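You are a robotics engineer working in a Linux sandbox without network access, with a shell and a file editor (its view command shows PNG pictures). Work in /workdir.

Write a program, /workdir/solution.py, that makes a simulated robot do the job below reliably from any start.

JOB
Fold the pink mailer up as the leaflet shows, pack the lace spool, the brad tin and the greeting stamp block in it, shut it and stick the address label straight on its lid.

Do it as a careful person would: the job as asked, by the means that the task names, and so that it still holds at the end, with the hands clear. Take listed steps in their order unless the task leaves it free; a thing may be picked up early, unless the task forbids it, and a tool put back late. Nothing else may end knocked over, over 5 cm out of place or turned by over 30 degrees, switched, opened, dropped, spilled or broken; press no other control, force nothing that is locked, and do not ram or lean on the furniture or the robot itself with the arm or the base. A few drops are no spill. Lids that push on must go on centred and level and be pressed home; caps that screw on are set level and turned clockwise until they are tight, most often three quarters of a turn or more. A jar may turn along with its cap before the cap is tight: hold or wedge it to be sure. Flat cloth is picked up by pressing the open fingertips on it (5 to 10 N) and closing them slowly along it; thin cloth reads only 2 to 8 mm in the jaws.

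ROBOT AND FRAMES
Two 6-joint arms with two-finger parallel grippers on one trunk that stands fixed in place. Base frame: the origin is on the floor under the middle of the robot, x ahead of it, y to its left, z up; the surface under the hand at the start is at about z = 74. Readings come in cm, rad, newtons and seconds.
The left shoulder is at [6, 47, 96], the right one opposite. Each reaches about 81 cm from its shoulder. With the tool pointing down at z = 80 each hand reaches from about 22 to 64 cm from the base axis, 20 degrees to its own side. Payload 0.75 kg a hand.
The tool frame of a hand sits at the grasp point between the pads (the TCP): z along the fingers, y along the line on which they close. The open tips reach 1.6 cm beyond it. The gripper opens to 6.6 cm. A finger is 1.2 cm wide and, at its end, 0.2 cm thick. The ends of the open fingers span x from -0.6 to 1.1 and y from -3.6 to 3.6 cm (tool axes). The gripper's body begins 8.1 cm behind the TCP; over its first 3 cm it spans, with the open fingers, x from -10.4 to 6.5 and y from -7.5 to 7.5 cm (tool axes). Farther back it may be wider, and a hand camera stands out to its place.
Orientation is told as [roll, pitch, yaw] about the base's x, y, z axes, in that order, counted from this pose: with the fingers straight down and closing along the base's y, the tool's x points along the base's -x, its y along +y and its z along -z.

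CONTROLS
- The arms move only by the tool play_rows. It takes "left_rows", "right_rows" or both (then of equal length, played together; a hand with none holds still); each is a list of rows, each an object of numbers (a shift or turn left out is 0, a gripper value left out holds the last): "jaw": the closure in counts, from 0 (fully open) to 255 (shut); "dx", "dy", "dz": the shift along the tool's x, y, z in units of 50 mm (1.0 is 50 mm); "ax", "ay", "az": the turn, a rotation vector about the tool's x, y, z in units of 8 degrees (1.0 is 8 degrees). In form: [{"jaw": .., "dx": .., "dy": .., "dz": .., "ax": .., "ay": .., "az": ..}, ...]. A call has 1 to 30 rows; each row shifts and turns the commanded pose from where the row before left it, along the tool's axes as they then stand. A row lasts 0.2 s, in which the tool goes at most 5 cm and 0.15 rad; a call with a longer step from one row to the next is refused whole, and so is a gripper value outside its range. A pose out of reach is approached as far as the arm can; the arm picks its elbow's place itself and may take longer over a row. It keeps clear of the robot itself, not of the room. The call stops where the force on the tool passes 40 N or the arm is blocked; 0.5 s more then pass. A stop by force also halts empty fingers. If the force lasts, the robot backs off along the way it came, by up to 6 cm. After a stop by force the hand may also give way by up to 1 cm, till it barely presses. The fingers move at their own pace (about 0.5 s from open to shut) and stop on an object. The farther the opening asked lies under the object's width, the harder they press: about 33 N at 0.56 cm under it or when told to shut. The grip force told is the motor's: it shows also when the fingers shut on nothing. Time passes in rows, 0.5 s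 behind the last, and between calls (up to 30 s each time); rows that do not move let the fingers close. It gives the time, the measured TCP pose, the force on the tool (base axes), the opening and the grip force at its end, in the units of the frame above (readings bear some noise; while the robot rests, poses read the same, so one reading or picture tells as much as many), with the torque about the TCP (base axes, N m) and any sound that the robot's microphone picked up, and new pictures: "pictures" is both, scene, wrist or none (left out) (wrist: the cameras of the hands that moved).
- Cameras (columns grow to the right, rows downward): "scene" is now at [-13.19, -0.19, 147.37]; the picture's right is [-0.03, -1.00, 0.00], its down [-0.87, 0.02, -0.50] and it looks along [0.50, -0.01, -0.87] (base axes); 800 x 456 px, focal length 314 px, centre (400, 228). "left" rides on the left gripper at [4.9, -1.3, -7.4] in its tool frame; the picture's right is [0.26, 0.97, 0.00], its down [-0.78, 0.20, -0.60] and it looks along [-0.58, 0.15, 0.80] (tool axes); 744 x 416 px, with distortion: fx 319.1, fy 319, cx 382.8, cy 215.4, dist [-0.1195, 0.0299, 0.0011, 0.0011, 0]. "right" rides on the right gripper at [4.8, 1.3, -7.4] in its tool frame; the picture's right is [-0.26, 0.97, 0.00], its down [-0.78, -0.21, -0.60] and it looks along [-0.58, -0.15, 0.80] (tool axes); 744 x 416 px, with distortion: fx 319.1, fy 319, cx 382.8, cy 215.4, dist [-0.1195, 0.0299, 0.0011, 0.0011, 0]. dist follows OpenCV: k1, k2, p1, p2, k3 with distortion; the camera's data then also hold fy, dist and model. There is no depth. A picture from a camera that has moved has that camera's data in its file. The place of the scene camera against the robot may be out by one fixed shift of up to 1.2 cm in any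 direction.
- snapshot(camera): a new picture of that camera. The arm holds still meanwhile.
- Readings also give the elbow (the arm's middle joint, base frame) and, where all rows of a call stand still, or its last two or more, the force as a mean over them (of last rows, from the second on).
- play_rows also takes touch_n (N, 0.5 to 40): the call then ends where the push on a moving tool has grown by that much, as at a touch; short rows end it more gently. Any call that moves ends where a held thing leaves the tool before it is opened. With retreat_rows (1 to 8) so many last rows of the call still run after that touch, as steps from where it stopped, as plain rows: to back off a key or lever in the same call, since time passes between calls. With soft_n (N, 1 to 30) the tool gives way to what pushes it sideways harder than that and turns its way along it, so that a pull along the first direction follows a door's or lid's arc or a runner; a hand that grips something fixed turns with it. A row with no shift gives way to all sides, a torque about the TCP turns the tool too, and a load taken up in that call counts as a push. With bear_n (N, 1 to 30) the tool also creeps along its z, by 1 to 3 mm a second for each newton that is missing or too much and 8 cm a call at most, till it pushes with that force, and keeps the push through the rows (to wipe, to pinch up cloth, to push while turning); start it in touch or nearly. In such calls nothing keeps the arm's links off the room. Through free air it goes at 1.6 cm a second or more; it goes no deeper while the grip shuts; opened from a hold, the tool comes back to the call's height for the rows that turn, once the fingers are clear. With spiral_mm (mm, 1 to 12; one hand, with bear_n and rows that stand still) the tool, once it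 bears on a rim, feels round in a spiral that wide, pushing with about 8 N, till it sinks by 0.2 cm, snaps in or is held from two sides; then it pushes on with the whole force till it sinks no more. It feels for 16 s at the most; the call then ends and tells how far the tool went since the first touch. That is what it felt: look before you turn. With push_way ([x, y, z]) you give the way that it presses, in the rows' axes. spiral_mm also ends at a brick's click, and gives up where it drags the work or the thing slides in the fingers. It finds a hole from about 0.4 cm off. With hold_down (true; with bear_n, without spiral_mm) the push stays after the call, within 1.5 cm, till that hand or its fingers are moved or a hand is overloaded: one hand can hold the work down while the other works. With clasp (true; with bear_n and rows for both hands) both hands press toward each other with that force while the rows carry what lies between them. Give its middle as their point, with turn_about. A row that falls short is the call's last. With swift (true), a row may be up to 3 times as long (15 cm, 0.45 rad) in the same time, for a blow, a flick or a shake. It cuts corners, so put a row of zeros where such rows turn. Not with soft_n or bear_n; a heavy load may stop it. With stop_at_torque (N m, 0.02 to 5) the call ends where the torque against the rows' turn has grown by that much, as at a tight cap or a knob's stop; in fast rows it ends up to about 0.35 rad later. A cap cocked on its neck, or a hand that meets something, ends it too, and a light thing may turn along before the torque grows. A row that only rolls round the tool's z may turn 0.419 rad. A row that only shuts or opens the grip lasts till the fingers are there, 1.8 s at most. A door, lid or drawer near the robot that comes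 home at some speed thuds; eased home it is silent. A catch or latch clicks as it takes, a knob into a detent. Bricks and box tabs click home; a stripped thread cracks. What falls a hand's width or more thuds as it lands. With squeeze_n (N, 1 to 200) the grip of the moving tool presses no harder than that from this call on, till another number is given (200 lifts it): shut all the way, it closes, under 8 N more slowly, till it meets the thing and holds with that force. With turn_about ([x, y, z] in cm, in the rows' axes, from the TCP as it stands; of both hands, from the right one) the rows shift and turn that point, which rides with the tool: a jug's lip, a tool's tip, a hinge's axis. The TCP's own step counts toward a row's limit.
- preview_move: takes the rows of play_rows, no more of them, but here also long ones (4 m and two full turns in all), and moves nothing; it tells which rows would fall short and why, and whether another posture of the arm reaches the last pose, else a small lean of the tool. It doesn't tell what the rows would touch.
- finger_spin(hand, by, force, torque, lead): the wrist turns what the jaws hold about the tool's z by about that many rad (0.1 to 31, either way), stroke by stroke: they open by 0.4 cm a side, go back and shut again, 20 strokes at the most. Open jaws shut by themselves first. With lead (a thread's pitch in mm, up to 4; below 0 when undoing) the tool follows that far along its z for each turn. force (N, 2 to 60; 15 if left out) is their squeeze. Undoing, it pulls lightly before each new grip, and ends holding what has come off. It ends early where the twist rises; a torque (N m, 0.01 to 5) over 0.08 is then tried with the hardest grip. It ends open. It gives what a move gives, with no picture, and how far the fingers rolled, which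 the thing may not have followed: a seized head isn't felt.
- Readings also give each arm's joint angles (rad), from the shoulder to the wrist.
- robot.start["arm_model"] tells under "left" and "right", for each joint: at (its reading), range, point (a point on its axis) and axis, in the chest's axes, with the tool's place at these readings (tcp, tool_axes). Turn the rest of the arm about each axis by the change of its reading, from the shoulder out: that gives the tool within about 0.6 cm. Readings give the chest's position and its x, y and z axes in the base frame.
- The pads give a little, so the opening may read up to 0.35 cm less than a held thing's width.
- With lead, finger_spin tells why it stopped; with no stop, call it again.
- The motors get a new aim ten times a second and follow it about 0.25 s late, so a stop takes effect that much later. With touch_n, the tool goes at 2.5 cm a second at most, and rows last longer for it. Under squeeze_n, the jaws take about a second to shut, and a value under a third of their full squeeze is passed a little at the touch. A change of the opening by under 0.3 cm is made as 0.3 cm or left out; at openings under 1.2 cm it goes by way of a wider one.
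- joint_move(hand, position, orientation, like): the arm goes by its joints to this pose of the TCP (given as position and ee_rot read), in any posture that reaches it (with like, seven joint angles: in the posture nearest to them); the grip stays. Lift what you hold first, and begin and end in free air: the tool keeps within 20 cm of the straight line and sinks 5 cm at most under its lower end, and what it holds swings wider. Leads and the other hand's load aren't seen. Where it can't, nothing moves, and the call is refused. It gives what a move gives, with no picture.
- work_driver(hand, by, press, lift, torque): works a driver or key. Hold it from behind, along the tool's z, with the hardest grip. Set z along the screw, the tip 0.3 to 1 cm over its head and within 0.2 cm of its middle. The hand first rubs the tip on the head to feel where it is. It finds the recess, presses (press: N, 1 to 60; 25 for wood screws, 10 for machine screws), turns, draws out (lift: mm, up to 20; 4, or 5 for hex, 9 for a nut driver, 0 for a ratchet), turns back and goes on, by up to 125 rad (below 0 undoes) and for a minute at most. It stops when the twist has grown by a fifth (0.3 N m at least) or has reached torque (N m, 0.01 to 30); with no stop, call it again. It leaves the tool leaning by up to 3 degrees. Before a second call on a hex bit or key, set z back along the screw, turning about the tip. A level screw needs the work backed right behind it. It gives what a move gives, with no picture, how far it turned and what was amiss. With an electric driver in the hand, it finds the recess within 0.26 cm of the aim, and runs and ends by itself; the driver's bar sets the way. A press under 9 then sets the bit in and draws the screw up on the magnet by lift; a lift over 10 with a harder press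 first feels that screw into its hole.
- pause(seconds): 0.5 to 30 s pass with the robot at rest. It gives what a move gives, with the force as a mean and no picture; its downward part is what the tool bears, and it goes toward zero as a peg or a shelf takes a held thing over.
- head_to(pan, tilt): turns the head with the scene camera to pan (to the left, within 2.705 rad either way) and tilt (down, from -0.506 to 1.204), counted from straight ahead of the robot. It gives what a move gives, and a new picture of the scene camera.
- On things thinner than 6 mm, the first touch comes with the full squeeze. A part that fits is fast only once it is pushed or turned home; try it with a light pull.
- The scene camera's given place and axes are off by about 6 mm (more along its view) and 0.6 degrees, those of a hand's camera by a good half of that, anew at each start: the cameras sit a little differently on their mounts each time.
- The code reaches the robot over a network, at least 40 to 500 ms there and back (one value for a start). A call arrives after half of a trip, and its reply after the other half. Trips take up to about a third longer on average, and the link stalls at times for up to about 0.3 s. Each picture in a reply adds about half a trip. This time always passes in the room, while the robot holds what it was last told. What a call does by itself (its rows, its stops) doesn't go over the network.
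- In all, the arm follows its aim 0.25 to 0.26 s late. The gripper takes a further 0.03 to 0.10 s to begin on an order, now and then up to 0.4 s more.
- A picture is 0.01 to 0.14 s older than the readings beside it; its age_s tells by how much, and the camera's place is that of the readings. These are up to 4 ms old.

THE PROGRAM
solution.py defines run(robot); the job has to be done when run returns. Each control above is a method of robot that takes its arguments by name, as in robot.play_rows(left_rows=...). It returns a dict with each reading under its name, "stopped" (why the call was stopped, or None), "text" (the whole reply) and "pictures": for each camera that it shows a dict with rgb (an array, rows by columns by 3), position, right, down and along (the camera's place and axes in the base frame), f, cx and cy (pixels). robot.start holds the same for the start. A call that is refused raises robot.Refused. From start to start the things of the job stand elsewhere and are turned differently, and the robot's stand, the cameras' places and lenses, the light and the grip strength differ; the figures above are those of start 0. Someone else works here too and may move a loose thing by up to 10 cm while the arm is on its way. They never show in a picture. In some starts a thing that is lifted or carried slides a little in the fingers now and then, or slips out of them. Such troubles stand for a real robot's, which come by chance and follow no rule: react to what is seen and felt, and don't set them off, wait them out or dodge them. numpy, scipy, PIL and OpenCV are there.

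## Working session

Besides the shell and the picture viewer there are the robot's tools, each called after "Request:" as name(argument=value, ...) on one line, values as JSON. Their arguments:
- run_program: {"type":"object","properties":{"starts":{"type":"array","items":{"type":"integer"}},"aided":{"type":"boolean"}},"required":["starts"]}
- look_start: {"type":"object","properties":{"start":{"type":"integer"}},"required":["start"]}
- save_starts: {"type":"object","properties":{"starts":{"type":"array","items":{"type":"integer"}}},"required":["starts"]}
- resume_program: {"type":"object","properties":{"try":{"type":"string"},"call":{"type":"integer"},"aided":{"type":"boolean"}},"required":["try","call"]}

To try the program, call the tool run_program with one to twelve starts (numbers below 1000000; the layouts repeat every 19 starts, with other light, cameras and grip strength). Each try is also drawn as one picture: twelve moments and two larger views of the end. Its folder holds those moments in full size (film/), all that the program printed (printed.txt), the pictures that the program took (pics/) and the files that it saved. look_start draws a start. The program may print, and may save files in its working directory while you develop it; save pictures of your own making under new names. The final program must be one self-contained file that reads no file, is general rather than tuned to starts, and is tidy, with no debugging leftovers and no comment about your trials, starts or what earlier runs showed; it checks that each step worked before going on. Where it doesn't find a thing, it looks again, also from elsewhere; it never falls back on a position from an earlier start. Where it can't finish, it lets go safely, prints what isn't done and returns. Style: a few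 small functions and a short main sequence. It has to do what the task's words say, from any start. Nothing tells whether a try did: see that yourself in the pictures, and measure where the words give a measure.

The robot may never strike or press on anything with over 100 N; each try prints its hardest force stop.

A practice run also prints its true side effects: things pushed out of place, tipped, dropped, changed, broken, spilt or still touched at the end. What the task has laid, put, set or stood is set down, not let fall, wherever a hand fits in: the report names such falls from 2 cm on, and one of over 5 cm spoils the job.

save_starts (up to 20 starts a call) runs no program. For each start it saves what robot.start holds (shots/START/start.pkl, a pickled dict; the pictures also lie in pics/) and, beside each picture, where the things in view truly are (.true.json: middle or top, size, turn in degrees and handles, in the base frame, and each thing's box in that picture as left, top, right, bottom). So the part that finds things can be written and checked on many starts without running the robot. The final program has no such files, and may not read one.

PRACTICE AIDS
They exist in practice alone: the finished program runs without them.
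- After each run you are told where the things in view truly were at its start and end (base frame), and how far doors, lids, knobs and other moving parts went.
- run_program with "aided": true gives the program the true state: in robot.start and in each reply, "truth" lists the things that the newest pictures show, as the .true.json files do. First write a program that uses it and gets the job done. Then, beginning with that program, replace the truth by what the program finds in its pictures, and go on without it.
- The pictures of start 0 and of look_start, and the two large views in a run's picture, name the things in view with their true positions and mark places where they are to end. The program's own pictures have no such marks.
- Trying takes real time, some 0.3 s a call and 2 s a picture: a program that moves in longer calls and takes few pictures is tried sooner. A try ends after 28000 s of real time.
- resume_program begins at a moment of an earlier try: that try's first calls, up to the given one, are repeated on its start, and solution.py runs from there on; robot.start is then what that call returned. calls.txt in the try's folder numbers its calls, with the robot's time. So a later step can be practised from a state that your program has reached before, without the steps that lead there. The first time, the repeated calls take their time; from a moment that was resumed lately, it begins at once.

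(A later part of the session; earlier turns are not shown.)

```bash
cd /workdir && cat src/g_steps.py src/h_run.py src/f_job.py
```

```text
# ---------------------------------------------------------------- the steps

def survey(job):
    """Finds the blank, calibrates the arms by looking at it from many sides, and finds the label."""
    poses = (((11, 0, 12), (-20, -10), (1, .5, 0)), ((3, 4, 15), (-10, 10), (.4, 1, 0)), ((10, -9, 13), (-20, 20), (1, -1, 0)),
             ((10, -12, 22), (-25, 0), (0, -1, 0)), ((-2, -12, 14), (-10, 20), (-.7, -1, 0)),
             ((6, -4, 17), (-42, 0), (-1, -.3, 0)), ((14, 2, 13), (-35, -15), (0, -1, 0)))
    job.park(*HANDS)
    views = [job.view(hand) for hand in HANDS]
    for hand in HANDS:
        for tip, lean, camera in poses:
            job.travel(hand, Mailer(*job.place).frame(hand).aim(tip, down(*lean), camera, OPEN))
            views.append(job.view(hand))
        job.park(hand)
    job.box = calibrate(list(job.rig.arms.values()), views, Mailer(*job.place - (7, 0, 0)))
    find(job, 'label')


def place_blank(job):
    """Slides the blank to where both hands can work on it, clear of the things on either side."""
    job.place[1] = np.clip(job.things['label'][1] - 34.5, -7.7, -5.8)
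    for _ in range(6):
        job.park(*HANDS)
        job.look()
        if job.in_place(.8):
            return
        slide(job, job.place)
    raise Failed('the blank does not slide into place')


def repin(job, hand, **where):
    """Parks the other hand and pins the blank at a new spot, after sliding it back if it has strayed. Gives the pinning aim."""
    job.park(OTHER[hand])
    if hand not in job.parked:
        unpin(job, hand)
    job.look()
    if not job.in_place(1.2):
        place_blank(job)
    touch = pin(job, hand, **where)
    job.look()
    return touch


def check(job, hand, name, least):
    """Takes the working hand away and sees that a crease keeps some angle."""
    job.park(hand)
    require(job.look()[name] > least, f'the {name} springs back too far')


def fold_front_wall(job):
    name = 'front wall'
    if job.look()[name] < 12:
        touch = repin(job, 'left', u=5, y=3)
        with job.folding(name, 25, 15):
            pry(job, 'right', FRONT_EDGE, WALL, 48, 15, touch)
        check(job, 'right', name, 12)
    repin(job, 'left', u=2, y=2.5, lean=33, force=(0, -4, -18))
    with job.folding(name, 95, 30), job.folding('left front ear', -35, 20), job.folding('right front ear', -35, 20):
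        fold_flat(job, 'right', FRONT_CREASE, WALL, job.box.angles[name], 6 + job.retries, 152, 20)
    check(job, 'right', name, 90 - job.retries)


def fold_front_ear(job, hand):
    name = hand + ' front ear'
    repin(job, OTHER[hand], u=1, y=-3, lean=25, force=(0, 0, -19))
    with job.folding(name, 80, 40), job.folding('front wall', 85, 8):
        sweep_front_ear(job, hand)
    check(job, hand, name, 65)


def fold_back_ear(job, hand):
    name = hand + ' back ear'
    repin(job, OTHER[hand], u=1.5, y=8, lean=25)
    if job.box.angles[name] < 12:
        with job.folding(name, 25, 15):
            pry(job, hand, EAR_EDGE, EAR, 55, 7 + 2 * job.retries)
        check(job, hand, name, 12)
    with job.folding(name, 87, 30):
        fold_flat(job, hand, EAR_CREASE, EAR, job.box.angles[name], 3 + job.retries, 150, roll=-.1)
    check(job, hand, name, 65)


def set_front_wall(job):
    repin(job, 'right', u=1.5, y=8, lean=25)
    with job.folding('front wall', 90, 6):
        square_front_wall(job, 'left')
    check(job, 'left', 'front wall', 87 - 3 * job.retries)
    unpin(job, 'right')
    job.park('right')


def fold_back_wall(job):
    name, job.height = 'back wall', 15
    if 'right' not in job.holding:
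        repin(job, 'left', u=2, y=1, lean=25, force=(0, 0, -19))
        for _ in range(2):
            if overstretch('right', ear_grip(job, 'right', job.box.angles[name], 52)).any():
                with job.folding(name, 30, 15):
                    crease_back_wall(job, 'right')
                check(job, 'right', name, 15)
        with job.folding(name, 85, 20):
            raise_back_wall(job, 'right')
        if job.look()[name] > 70:
            job.holding.add('right')
    require(job.holding, 'the back wall has slipped from the fingers')
    trim_back_wall(job, 'right')


def fold_side(job, hand, steady):
    """Raises a side and rolls it over the ears, while the other hand holds the box."""
    outer, top, inner = (f'{hand} {part}' for part in ('outer wall', 'wall top', 'inner wall'))
    steady()
    if job.box.angles[outer] < 25:
        with job.folding(outer, 42, 18):
            raise_side(job, hand)
        check(job, hand, outer, 25)
        steady()
    with job.folding(outer, 60, 20), job.folding(top, 30, 20), job.folding(inner, 30, 20):
        require(roll_side(job, hand), f'the tabs of the {hand} side have not clicked in')
    job.expect(90, 0, outer, top, inner, hand + ' front ear', hand + ' back ear', 'front wall')
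    job.expect(90, 2, 'back wall')
    job.park(hand)
    job.look()


def fold_left_side(job):
    fold_side(job, 'left', lambda: trim_back_wall(job, 'right'))


def fold_right_side(job):
    if 'left' not in job.holding:
        job.look()
        hold_side(job, 'left')
        job.holding.add('left')
    job.release('right', 7)
    job.look()
    if not job.in_place(1.5):
        draw_box(job, 'left')
    fold_side(job, 'right', job.look)


def place_box(job, leeway=2.):
    """Brings the folded box midway between the arms if it is not there, and parks both hands."""
    job.place = vec(38.5, 0, -90)
    for _ in range(4):
        job.park('right')
        job.look()
        if job.in_place(leeway) and not job.holding:
            return
        if 'left' not in job.holding:
            hold_side(job, 'left')
        draw_box(job, 'left')
        job.release('left', 7)
        job.lookout('right')
    raise Failed('the box does not come into place')


def pack(job, name):
    job.height = 13
    place_box(job)
    for other in ITEMS:
        if other == name or other not in job.things:
            find(job, other)
    pick(job, 'left', name)
    stow(job, 'left', name)


def fold_tuck_flap(job):
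    job.height = 15
    job.park(*HANDS)
    place_box(job)
    hold_front(job, 'left')
    job.look()
    job.height = 22
    with job.folding('tuck flap', 55, 25):
        twist_tuck(job, 'right')
    check(job, 'right', 'tuck flap', 35)


def fold_wing(job, hand):
    name, other = hand + ' lid wing', OTHER[hand]
    job.look()
    if other in job.parked:
        hold_front(job, other)
        job.look()
    with job.folding(name, 100, 40):
        pinch_wing(job, hand)
    let_go(job, hand, rise=6)
    job.release(other)
    check(job, hand, name, 88)


def shut_lid(job):
    job.look()
    with job.folding('lid', 80, 30), job.folding('tuck flap', 75, 15):
        close_lid(job, 'right')
    check(job, 'right', 'lid', 85)
    job.expect(90, 0, 'lid', 'tuck flap', 'left lid wing', 'right lid wing')


def stick_label(job):
    job.height = 15
    if not job.holding:
        find(job, 'label')
        take_label(job, 'left')
    job.park('right')
    job.look()
    lay_label(job, 'left')


def finish_label(job):
    job.park('left')
    job.look()
    rub_label(job, 'right')
    x, y, yaw = see_label(job, 'right', label_place(job.box))
    job.note(vec(x, y, yaw))
    job.expect(90, 8, 'lid')
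    check(job, 'right', 'lid', 85)
    require(abs(yaw) < 8, 'the label is not straight')


STEPS = [('finding the blank', survey), ('sliding it into place', place_blank), ('the front wall', fold_front_wall),
         ('the right front ear', fold_front_ear, 'right'), ('the right back ear', fold_back_ear, 'right'),
         ('the left front ear', fold_front_ear, 'left'), ('the left back ear', fold_back_ear, 'left'),
         ('squaring the front wall', set_front_wall), ('the back wall', fold_back_wall), ('the left side', fold_left_side),
         ('the right side', fold_right_side), *((f'packing the {name}', pack, name) for name in ITEMS),
         ('the tuck flap', fold_tuck_flap), ('the right wing', fold_wing, 'right'), ('the left wing', fold_wing, 'left'),
         ('shutting the lid', shut_lid), ('the label', stick_label), ('pressing the label on', finish_label)]


def carry_out(job, task, step, *arguments):
    """Tells whether a step worked within a few tries; after each failure the hands let go."""
    for job.retries in range(4):
        try:
            step(job, *arguments)
            return True
        except (Failed, job.rig.robot.Refused) as trouble:
            print(f'{task}: {trouble}')
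            job.withdraw()
    job.holding.clear()
    job.withdraw()
    return False


def run(robot):
    job = Job(robot)
    for done, step in enumerate(STEPS):
        if not carry_out(job, *step):
            print('Not done:', ', '.join(task for task, *_ in STEPS[done:]))
            return
    print('The mailer is folded, packed, shut and labelled.')


# ---------------------------------------------------------------- keeping track

class Job:
    """The robot and what it knows of the things on the table."""

    def __init__(self, robot):
        self.rig, self.place, self.things = Rig(robot), vec(37.1, -6, -90), {}
        self.box, self.unsure = Mailer(*self.place), {}
        self.height, self.retries = 11, 0
        self.parked, self.holding, self.taken_from, self.moved_last = set(), set(), {}, 'left'

    def travel(self, hand, aim):
        self.parked.discard(hand)
        self.moved_last = hand
        self.rig.travel(hand, aim, self.height)

    def approach(self, hand, aim):
        """Goes to an aim at the mailer; if nothing holds that, it makes sure on the way that it has not been moved."""
        if OTHER[hand] in self.parked:
            self.travel(hand, raised(hand, aim, self.height))
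            self.watch()
        self.travel(hand, aim)

    def lookout(self, hand, y=0, z=19):
        gap = 0 if hand in self.holding else OPEN
        self.travel(hand, Mailer(*self.place).frame(hand).aim((22, y, z), down(x=-20), (1, 0, 0), gap))
        self.parked.add(hand)

    def park(self, *hands):
        """Takes hands aside, to where their cameras have the mailer in view."""
        for hand in hands:
            if hand not in self.parked:
                self.lookout(hand)

    def release(self, hand, rise=6):
        """Puts back what the hand carries, opens the fingers a little, draws them back and parks the hand."""
        arm = self.rig.arms[hand]
        self.holding.discard(hand)
        if hand in self.taken_from:
            self.travel(hand, self.taken_from.pop(hand))
        if hand not in self.parked:
            self.rig.move(hand, Aim(*arm.true_pose(), arm.aim.gap), step=.5)
            self.rig.grip(hand, min(OPEN, arm.gap + (1 if arm.gap > 1 else 2.5)))
            self.rig.move(hand, raised(hand, drawn_back(arm.aim, rise), 0))
            self.park(hand)

    def withdraw(self):
        """Takes away the hands that hold nothing, the working one first."""
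        for hand in self.moved_last, OTHER[self.moved_last]:
            if hand not in self.holding:
                with suppress(Failed, self.rig.robot.Refused):
                    self.release(hand)

    def view(self, hand):
        picture = self.rig.robot.snapshot(camera=hand)['pictures'][hand]
        return View(picture, self.rig.arms[hand], self.rig.arms[OTHER[hand]])

    def expect(self, angle, spread, *names):
        """Notes the angle that some creases should have by the next look, and how unsure that is."""
        for name in names:
            self.box.angles[name], self.unsure[name] = angle, spread

    @contextmanager
    def folding(self, name, angle, spread):
        """Frames work on a crease: however that ends, the next look measures the crease anew."""
        try:
            yield
        finally:
            self.expect(angle, spread, name)

    def look(self):
        """Finds the mailer's place and angles anew, with the cameras of the parked hands. Gives the angles."""
        spreads = {name: spread for name, spread in self.unsure.items() if spread}
        for elsewhere in (None, (-6, 25), (5, 25)):
            for hand in sorted(self.parked) if elsewhere else ():
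                self.lookout(hand, *elsewhere)
            views = [self.view(hand) for hand in sorted(self.parked)]
            box = refit_mailer(views, self.box, spreads)
            if agreement(views, box) > .5:
                self.box, self.unsure = box, dict.fromkeys(spreads, 3)
                return box.angles
        raise Failed('the mailer does not look as it should')

    def watch(self):
        """Makes sure that the mailer is still where it was."""
        known = self.box
        self.look()
        require((abs(self.box.place - known.place) < (.8, .8, 4)).all(), 'the mailer has been moved')
        self.box = known

    def in_place(self, leeway=1.):
        return (abs(self.box.place - self.place) < leeway * vec(.9, 1, 3.5)).all()

    def glance(self, hand, name, near, span):
        """Tells whether a hand sees a thing within span cm of a place, and notes where."""
        seen = spot(self.view(hand), name, level((*near[:3], 0)), span)
        if seen is not None:
            self.things[name] = vec(*near[:2] + seen[:2], near[2], seen[2])
        return seen is not None

    def note(self, *what):
        pass


def find(job, name):
    """Looks for a thing where it was last seen, and then from place to place over the left of the table."""
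    places = [(x, y) for y in (29, 39, 18) for x in (41, 31, 50)]
    if name in job.things:
        places.insert(0, job.things[name][:2])
    elif 'label' in job.things:
        places.insert(0, level(job.things['label']).point((0, -9, 0))[:2])
    for x, y in places:
        job.travel('left', viewpoint(level((x, y, TABLE, 0)), (0, 0), (0, 1, 0), 25))
        if job.glance('left', name, vec(x, y, LOOKS[name].bottom), 13):
            return
    raise Failed(f'the {name} is nowhere to be seen')
```

```bash
cd /workdir && cat src/a_geometry.py src/b_rig.py
```

```text
"""Folds a mailer box from its flat blank, packs three things in it, shuts it and labels it."""
import re
from collections import namedtuple
from contextlib import contextmanager, suppress

import cv2
import numpy as np
from scipy.ndimage import map_coordinates
from scipy.optimize import least_squares
from scipy.spatial.transform import Rotation

TABLE = 74.0
OPEN = 6.6
HANDS = ('left', 'right')
OTHER = {'left': 'right', 'right': 'left'}
SIGN = {'left': -1, 'right': 1}

Aim = namedtuple('Aim', 'p R gap')


class Failed(Exception):
    """A step could not be done."""


def require(condition, trouble):
    if not condition:
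        raise Failed(trouble)


# ---------------------------------------------------------------- geometry

def vec(*v):
    return np.array(v, float)


def unit(v):
    return np.asarray(v, float) / np.linalg.norm(v)


def sin(degrees):
    return np.sin(np.radians(degrees))


def cos(degrees):
    return np.cos(np.radians(degrees))


def turn(rotvec):
    return cv2.Rodrigues(np.asarray(rotvec, float))[0]


def rotvec(R):
    return Rotation.from_matrix(R).as_rotvec()


def rot_y(a):
    c, s = np.cos(a), np.sin(a)
    return np.array([[c, 0, s], [0, 1, 0], [-s, 0, c]])


def rot_z(a):
    c, s = np.cos(a), np.sin(a)
    return np.array([[c, -s, 0], [s, c, 0], [0, 0, 1]])


def wrap(a, period=2 * np.pi):
    return (a + period / 2) % period - period / 2


def down(x=0, y=0):
    """The direction of fingers that point down and lean, tip first, by so many degrees toward x and y."""
    return unit([np.tan(np.radians(x)), np.tan(np.radians(y)), -1])


class Frame:
    """An origin and three axes, possibly mirrored, in which places for a hand are told."""

    def __init__(self, origin, axes):
        self.origin, self.axes = np.asarray(origin, float), axes

    def point(self, p):
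        return self.origin + np.asarray(p, float) @ self.axes.T

    def local(self, p):
        return (np.asarray(p, float) - self.origin) @ self.axes

    def aim(self, tip, along, camera, gap, finger=None):
        """The tool pose with the fingers along a direction and the hand camera on a given side.

        The tip of the finger on the side `finger`, else the point between both tips, comes to `tip`."""
        z = unit(self.axes @ along)
        y = unit(np.cross(z, self.axes @ camera))
        R = np.column_stack([np.cross(y, z), y, z])
        which = 0 if finger is None else np.sign(y @ self.axes @ finger)
        return Aim(self.point(tip) - R @ vec(.25, which * gap / 2, 1.6), R, gap)


BASE = Frame([0, 0, 0], np.eye(3))


def level(place):
    """The frame of a thing that stands at (x, y, z, yaw)."""
    return Frame(place[:3], rot_z(np.radians(place[3])))


def shifted(aim, x=0, y=0, z=0):
    return aim._replace(p=aim.p + vec(x, y, z))


def drawn_back(aim, distance):
    return shifted(aim, *-distance * aim.R[:, 2])


def turned(aim, point, axis, degrees):
    spin = turn(axis * np.radians(degrees))
    return Aim(point + spin @ (aim.p - point), spin @ aim.R, aim.gap)


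# ---------------------------------------------------------------- the arms

JOINT_LOW = vec(-3.054, -1.815, .2, -3.054, -1.83, -3.054)
JOINT_HIGH = vec(3.054, 1.22, 3.1, 3.054, 2.199, 3.054)
STIFFNESS = vec(80, 280, 270, 60, 120, 10)
FARTHEST_PUSH = 4.9
UPPER_ARM, FOREARM, HAND_LENGTH = vec(5.95, 0, 30), 30.0, 19.97
DECK = np.mgrid[-22:18:21j, -60:60:61j, 79:83.3:2j].reshape(3, -1).T


def shoulder(hand):
    return vec(6, -47 * SIGN[hand], 96)


def overstretch(hand, aim):
    """By how much the wrist would be farther from the shoulder than is good for the arm, and which way."""
    stretch = aim.p - HAND_LENGTH * aim.R[:, 2] - shoulder(hand)
    return max(0, np.linalg.norm(stretch) - 59) * unit(stretch * [1, 1, 0])


def raised(hand, aim, height):
    """The aim with the fingertips at least so far over the table, righted and drawn in as far as the arm needs."""
    along, away = aim.R[:, 2], unit((aim.p - shoulder(hand)) * [1, 1, 0])
    righting = turn(np.cross(along, away) * max(0, -along @ away - .45))
    aim = shifted(aim._replace(R=righting @ aim.R), z=max(0, TABLE + height + 1.6 - aim.p[2]))
    return shifted(aim, *-overstretch(hand, aim))


def viewpoint(frame, lean, camera, distance):
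    """An aim from which the hand's camera sees the origin of a frame clear of the open fingers."""
    R = frame.aim((0, 0, 0), down(*lean), camera, OPEN).R
    return Aim(frame.origin - R @ vec(-3, 0, distance), R, OPEN)


def easy_aim(hand, tip):
    """Shut fingertips at a place, with the hand in the plane of the arm and leaning back toward the shoulder."""
    away = (tip - shoulder(hand)) * [1, 1, 0]
    lean = np.interp(np.linalg.norm(away), (52, 64), (2, 26))
    return BASE.aim(tip, sin(lean) * unit(away) - vec(0, 0, cos(lean)), -away, 0)


def arm_chain(hand, q):
    """Elbow, wrist, tool point, tool axes and the six joint axes."""
    m = SIGN[hand]
    R1 = rot_z(m * q[0])
    R2 = R1 @ rot_y(q[1])
    R3 = R2 @ rot_y(q[2])
    R4 = R3 @ rot_z(m * q[3])
    R5 = R4 @ rot_y(q[4])
    R6 = R5 @ rot_z(m * q[5])
    elbow = shoulder(hand) + R2 @ UPPER_ARM
    wrist = elbow + R3[:, 2] * FOREARM
    axes = [m * R1[:, 2], R1[:, 1], R1[:, 1], m * R3[:, 2], R4[:, 1], m * R5[:, 2]]
    return elbow, wrist, wrist + R6[:, 2] * HAND_LENGTH, R6, np.array(axes)


def forward(hand, q):
    return arm_chain(hand, q)[2:4]


def inverse(hand, p, R):
    """Joint angles for a tool pose, or None where it is out of reach."""
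    m, upper = SIGN[hand], np.linalg.norm(UPPER_ARM)
    w = p - HAND_LENGTH * R[:, 2] - shoulder(hand)
    bend = (w @ w - upper ** 2 - FOREARM ** 2) / (2 * upper * FOREARM)
    if abs(bend) > 1:
        return None
    bend, crank = np.arccos(bend), np.arctan2(UPPER_ARM[0], UPPER_ARM[2])
    waist = np.arctan2(w[1], w[0])
    lift = np.arctan2(np.hypot(w[0], w[1]), w[2]) - crank
    lift -= np.arctan2(FOREARM * np.sin(bend), upper + FOREARM * np.cos(bend))
    M = (rot_z(waist) @ rot_y(lift + bend + crank)).T @ R
    q = vec(m * waist, lift, bend + crank, m * np.arctan2(M[1, 2], M[0, 2]),
            np.arccos(np.clip(M[2, 2], -1, 1)), m * np.arctan2(M[2, 1], -M[2, 0]))
    return q if (q > JOINT_LOW).all() and (q < JOINT_HIGH).all() else None


def pushing(hand, aim, force):
    """The aim beyond a touch at which the soft joints press there with the fingertips with a force (N)."""
    q = inverse(hand, aim.p, aim.R)
    if q is None:
        return aim
    elbow, wrist, p, R, axes = arm_chain(hand, q)
    levers = p + 1.6 * R[:, 2] - np.array([shoulder(hand), shoulder(hand), elbow, wrist, wrist, wrist])
    give = (np.cross(levers / 100, force) * axes).sum(1) / STIFFNESS
    return Aim(*forward(hand, q + give / max(1, np.linalg.norm(forward(hand, q + give)[0] - p) / FARTHEST_PUSH)), aim.gap)


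def gravity_load(hand, q):
    """Rough torque (N m) that the arm's weight puts on each joint."""
    elbow, wrist, _, R, axes = arm_chain(hand, q)
    pivots = np.array([shoulder(hand), shoulder(hand), elbow, wrist, wrist, wrist])
    load = np.zeros(6)
    for centre, mass, last in (((pivots[0] + elbow) / 2, .8, 2), ((elbow + wrist) / 2, .7, 3),
                               (wrist + 8 * R[:, 2], .9, 6)):
        arm = (centre - pivots[:last]) / 100
        load[:last] += 9.81 * mass * (arm[:, 0] * axes[:last, 1] - arm[:, 1] * axes[:last, 0])
    return load


def hand_parts(gap):
    """Points all over the two fingers, the rail, the motor and the camera of a hand, in its tool frame."""
    across, out, depth = np.mgrid[-1:1:3j, 0:1:2j, 0:9.7:20j].reshape(3, -1)
    thickness = gap / 2 + out * np.minimum(.2 + .32 * depth, 2.6)
    fingers = [np.column_stack([.25 + across * (.45 + .27 * depth), s * thickness, 1.6 - depth]) for s in (-1, 1)]
    blocks = (-3, 3, -7.5, 7.5, -12, -8.1), (-10.4, -3, -2.6, 2.6, -15, -10), (3, 6.5, -3.6, 3.6, -11, -6.8)
    return fingers + [np.mgrid[a:b:6j, c:d:11j, e:f:2j].reshape(3, -1).T for a, b, c, d, e, f in blocks]


# ---------------------------------------------------------------- moving

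FRICTION = np.radians([.14, .9, .46, .13, .24, .16])
SAG = np.radians([0, -.165, -.06, -.5, -.6, 0])
FINGERS_DOWN = np.diag([-1., 1, -1])


def jaw(gap):
    return round(255 * (1 - gap / OPEN))


class Arm:
    """One arm: its calibration, where it is meant to be, and the pose that its motors were told."""

    def __init__(self, hand, reading):
        self.hand = hand
        self.offset, self.flex, self.mount, self.shift = np.zeros(6), np.zeros(6), np.zeros(6), np.zeros(3)
        self.way, self.bias = np.zeros(6), np.zeros(6)
        self.read(reading)
        self.aim = Aim(*self.true_pose(), OPEN)
        self.stop()

    def read(self, reading):
        R = Rotation.from_euler('xyz', reading[self.hand + '_ee_rot']).as_matrix() @ FINGERS_DOWN
        self.pose = np.array(reading[self.hand + '_position']), R
        self.q = inverse(self.hand, *self.pose)
        if self.q is None:
            self.q = np.delete(reading[self.hand + '_joint angles'], 2)
        self.force = np.array(reading[self.hand + '_ft_force'])
        self.gap = reading[self.hand + '_gripper_width']

    def stop(self, keep_aim=False):
        """After a stop the motors hold about the pose that was reached."""
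        self.told, self.exact = forward(self.hand, self.q + .65 * SAG * gravity_load(self.hand, self.q)), False
        if not keep_aim:
            self.q_aim, self.aim = self.q.copy(), Aim(*self.true_pose(), self.aim.gap)

    def true_pose(self, q=None):
        q = self.q if q is None else q
        p, R = forward(self.hand, q + self.offset + self.flex * gravity_load(self.hand, q))
        return p + self.shift, R

    def body(self):
        """Convex parts, as points, that cover the hand and the forearm."""
        (p, R), (elbow, wrist, *_) = self.true_pose(), arm_chain(self.hand, self.q)
        ball = np.mgrid[-4:4:2j, -4:4:2j, -4:4:2j].reshape(3, -1).T
        links = [np.vstack([a + ball, b + ball]) for a, b in ((p - 13 * R[:, 2], wrist), (wrist, elbow))]
        return [p + part @ R.T for part in hand_parts(self.gap)] + links

    def joints(self, aim):
        """The joint readings at which the tool truly is at aim, or None."""
        q = inverse(self.hand, aim.p - self.shift, aim.R)
        return None if q is None else q - self.offset - self.flex * gravity_load(self.hand, q)

    def row(self, aim, slack):
        """The row that takes the tool on to aim, with the joints' sag and (unless slack) friction allowed for."""
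        q = self.joints(aim)
        if not slack:
            self.way = np.clip(self.way + (q - self.q_aim) / np.radians(.1), -1, 1)
        p, R = forward(self.hand, q + self.way * FRICTION + SAG * gravity_load(self.hand, q) + self.bias)
        shift, spin = self.told[1].T @ (p - self.told[0]), rotvec(self.told[1].T @ R)
        spin *= min(1, .148 / max(np.linalg.norm(spin), 1e-9))
        shift *= min(1, 4.9 / max(np.linalg.norm(shift), 1e-9))
        self.told = self.told[0] + self.told[1] @ shift, self.told[1] @ turn(spin)
        self.q_aim, self.aim = q, aim
        values = [*shift / 5, *np.degrees(spin) / 8, jaw(aim.gap)]
        return dict(zip(('dx', 'dy', 'dz', 'ax', 'ay', 'az', 'jaw'), map(float, values)))

    def line(self, aims, step, start=None):
        """Straight pieces through the aims, at most step cm a row."""
        path = [start or self.aim]
        for b in aims:
            a = path[-1]
            spin = rotvec(a.R.T @ b.R)
            n = int(np.ceil(max(np.linalg.norm(b.p - a.p) / step, np.linalg.norm(spin) / min(.12, .08 * step), .1)))
            path += [Aim(a.p + (b.p - a.p) * t, a.R @ turn(spin * t), b.gap) for t in np.arange(1, n + 1) / n]
        return path[1:]

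    def arc(self, start, aim):
        """The way to an aim on which the joints turn evenly; for long moves in free air."""
        a, b = inverse(self.hand, *start[:2]), inverse(self.hand, *aim[:2])
        if a is None or b is None:
            raise Failed(f'a place is out of the {self.hand} arm\'s reach')
        for n in range(1, 200):
            poses = [forward(self.hand, a + (b - a) * t) for t in np.linspace(0, 1, n + 1)]
            if all(np.linalg.norm(u[0] - v[0]) < 3.5 and np.linalg.norm(rotvec(u[1].T @ v[1])) < .125
                   for u, v in zip(poses, poses[1:])):
                return [Aim(p, R, aim.gap) for p, R in poses[1:]]


class Rig:
    """Both arms, moved in true coordinates."""

    def __init__(self, robot):
        self.robot = robot
        self.arms = {hand: Arm(hand, robot.start) for hand in HANDS}
        self.reply, self.clicks = robot.start, 0

    def take(self, reply):
        self.reply = reply
        self.clicks += sum(line.count('click') for line in reply['text'].splitlines() if line.startswith('heard'))
        for arm in self.arms.values():
            arm.read(reply)

    def play(self, paths, free=False, slack=False, **options):
        """Plays paths (hand: aims, one a row). Tells whether they ran to their end."""
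        n, done = max(map(len, paths.values())), 0
        if any(self.arms[hand].joints(aim) is None for hand in paths for aim in paths[hand]):
            raise Failed('a place is out of reach')
        before = {hand: arm.q for hand, arm in self.arms.items()}
        while done < n:
            rows = {hand + '_rows': [self.arms[hand].row(path[min(i, len(path) - 1)], slack)
                                     for i in range(done, min(n, done + 30))] for hand, path in paths.items()}
            self.take(self.robot.play_rows(**rows, **options))
            stopped = self.reply['stopped'] or ''
            if 'left the tool' in stopped:
                done += int(re.search(r'row (\d+)', stopped)[1]) - 1
                paths = {hand: paths.get(hand, [arm.aim]) for hand, arm in self.arms.items()}
                for arm in self.arms.values():
                    arm.stop(keep_aim=True)
            elif stopped or 'out of reach' in self.reply['text']:
                for hand in HANDS if stopped else paths:
                    self.arms[hand].stop()
                return False
            else:
                done += 30
        for hand in paths if free else ():
            arm = self.arms[hand]
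            arm.bias += .3 * np.clip(arm.q_aim - arm.q, -.015, .015) * (abs(arm.q - before[hand]) > .015) * arm.exact
        return True

    def move(self, hand, *aims, step=1.5, **options):
        return self.play({hand: self.arms[hand].line(aims, step)}, **options)

    def both(self, aims, step=1.5, **options):
        """Moves both hands in step through their lists of aims."""
        paths = {hand: self.arms[hand].line(aims[hand], step) for hand in HANDS}
        n = max(map(len, paths.values()))
        return self.play({hand: [path[i * len(path) // n] for i in range(n)] for hand, path in paths.items()}, **options)

    def grip(self, hand, gap, squeeze=200):
        """Opens or shuts the fingers and tells the opening that they come to."""
        self.arms[hand].aim = self.arms[hand].aim._replace(gap=gap)
        for _ in range(3):
            self.take(self.robot.play_rows(**{hand + '_rows': [{'jaw': jaw(gap)}]}, squeeze_n=squeeze))
            if not self.reply['stopped']:
                break
            for arm in self.arms.values():
                arm.stop()
        return self.arms[hand].gap

    def wait(self, seconds):
        self.take(self.robot.pause(seconds=seconds))

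    def restate(self, hand):
        """Tells the motors their pose outright, since rows only count on from the last one."""
        arm = self.arms[hand]
        angles = Rotation.from_matrix(arm.told[1] @ FINGERS_DOWN).as_euler('xyz')
        self.take(self.robot.joint_move(hand=hand, position=arm.told[0].tolist(), orientation=angles.tolist(),
                                        like=np.insert(arm.q, 2, 0).tolist()))
        arm.exact = True

    def travel(self, hand, aim, height):
        """Goes up till the fingers are height cm over the table, across, and down to aim."""
        arm = self.arms[hand]
        up, over = raised(hand, arm.aim, height), raised(hand, aim, height)
        if not arm.exact:
            self.move(hand, up, step=3)
            self.restate(hand)
        path = arm.line([up], 3) + arm.arc(up, over) + [over] + arm.line([aim], 2, start=over)
        if not self.play({hand: path}, free=True):
            raise Failed(f'the {hand} arm was stopped on its way')
```

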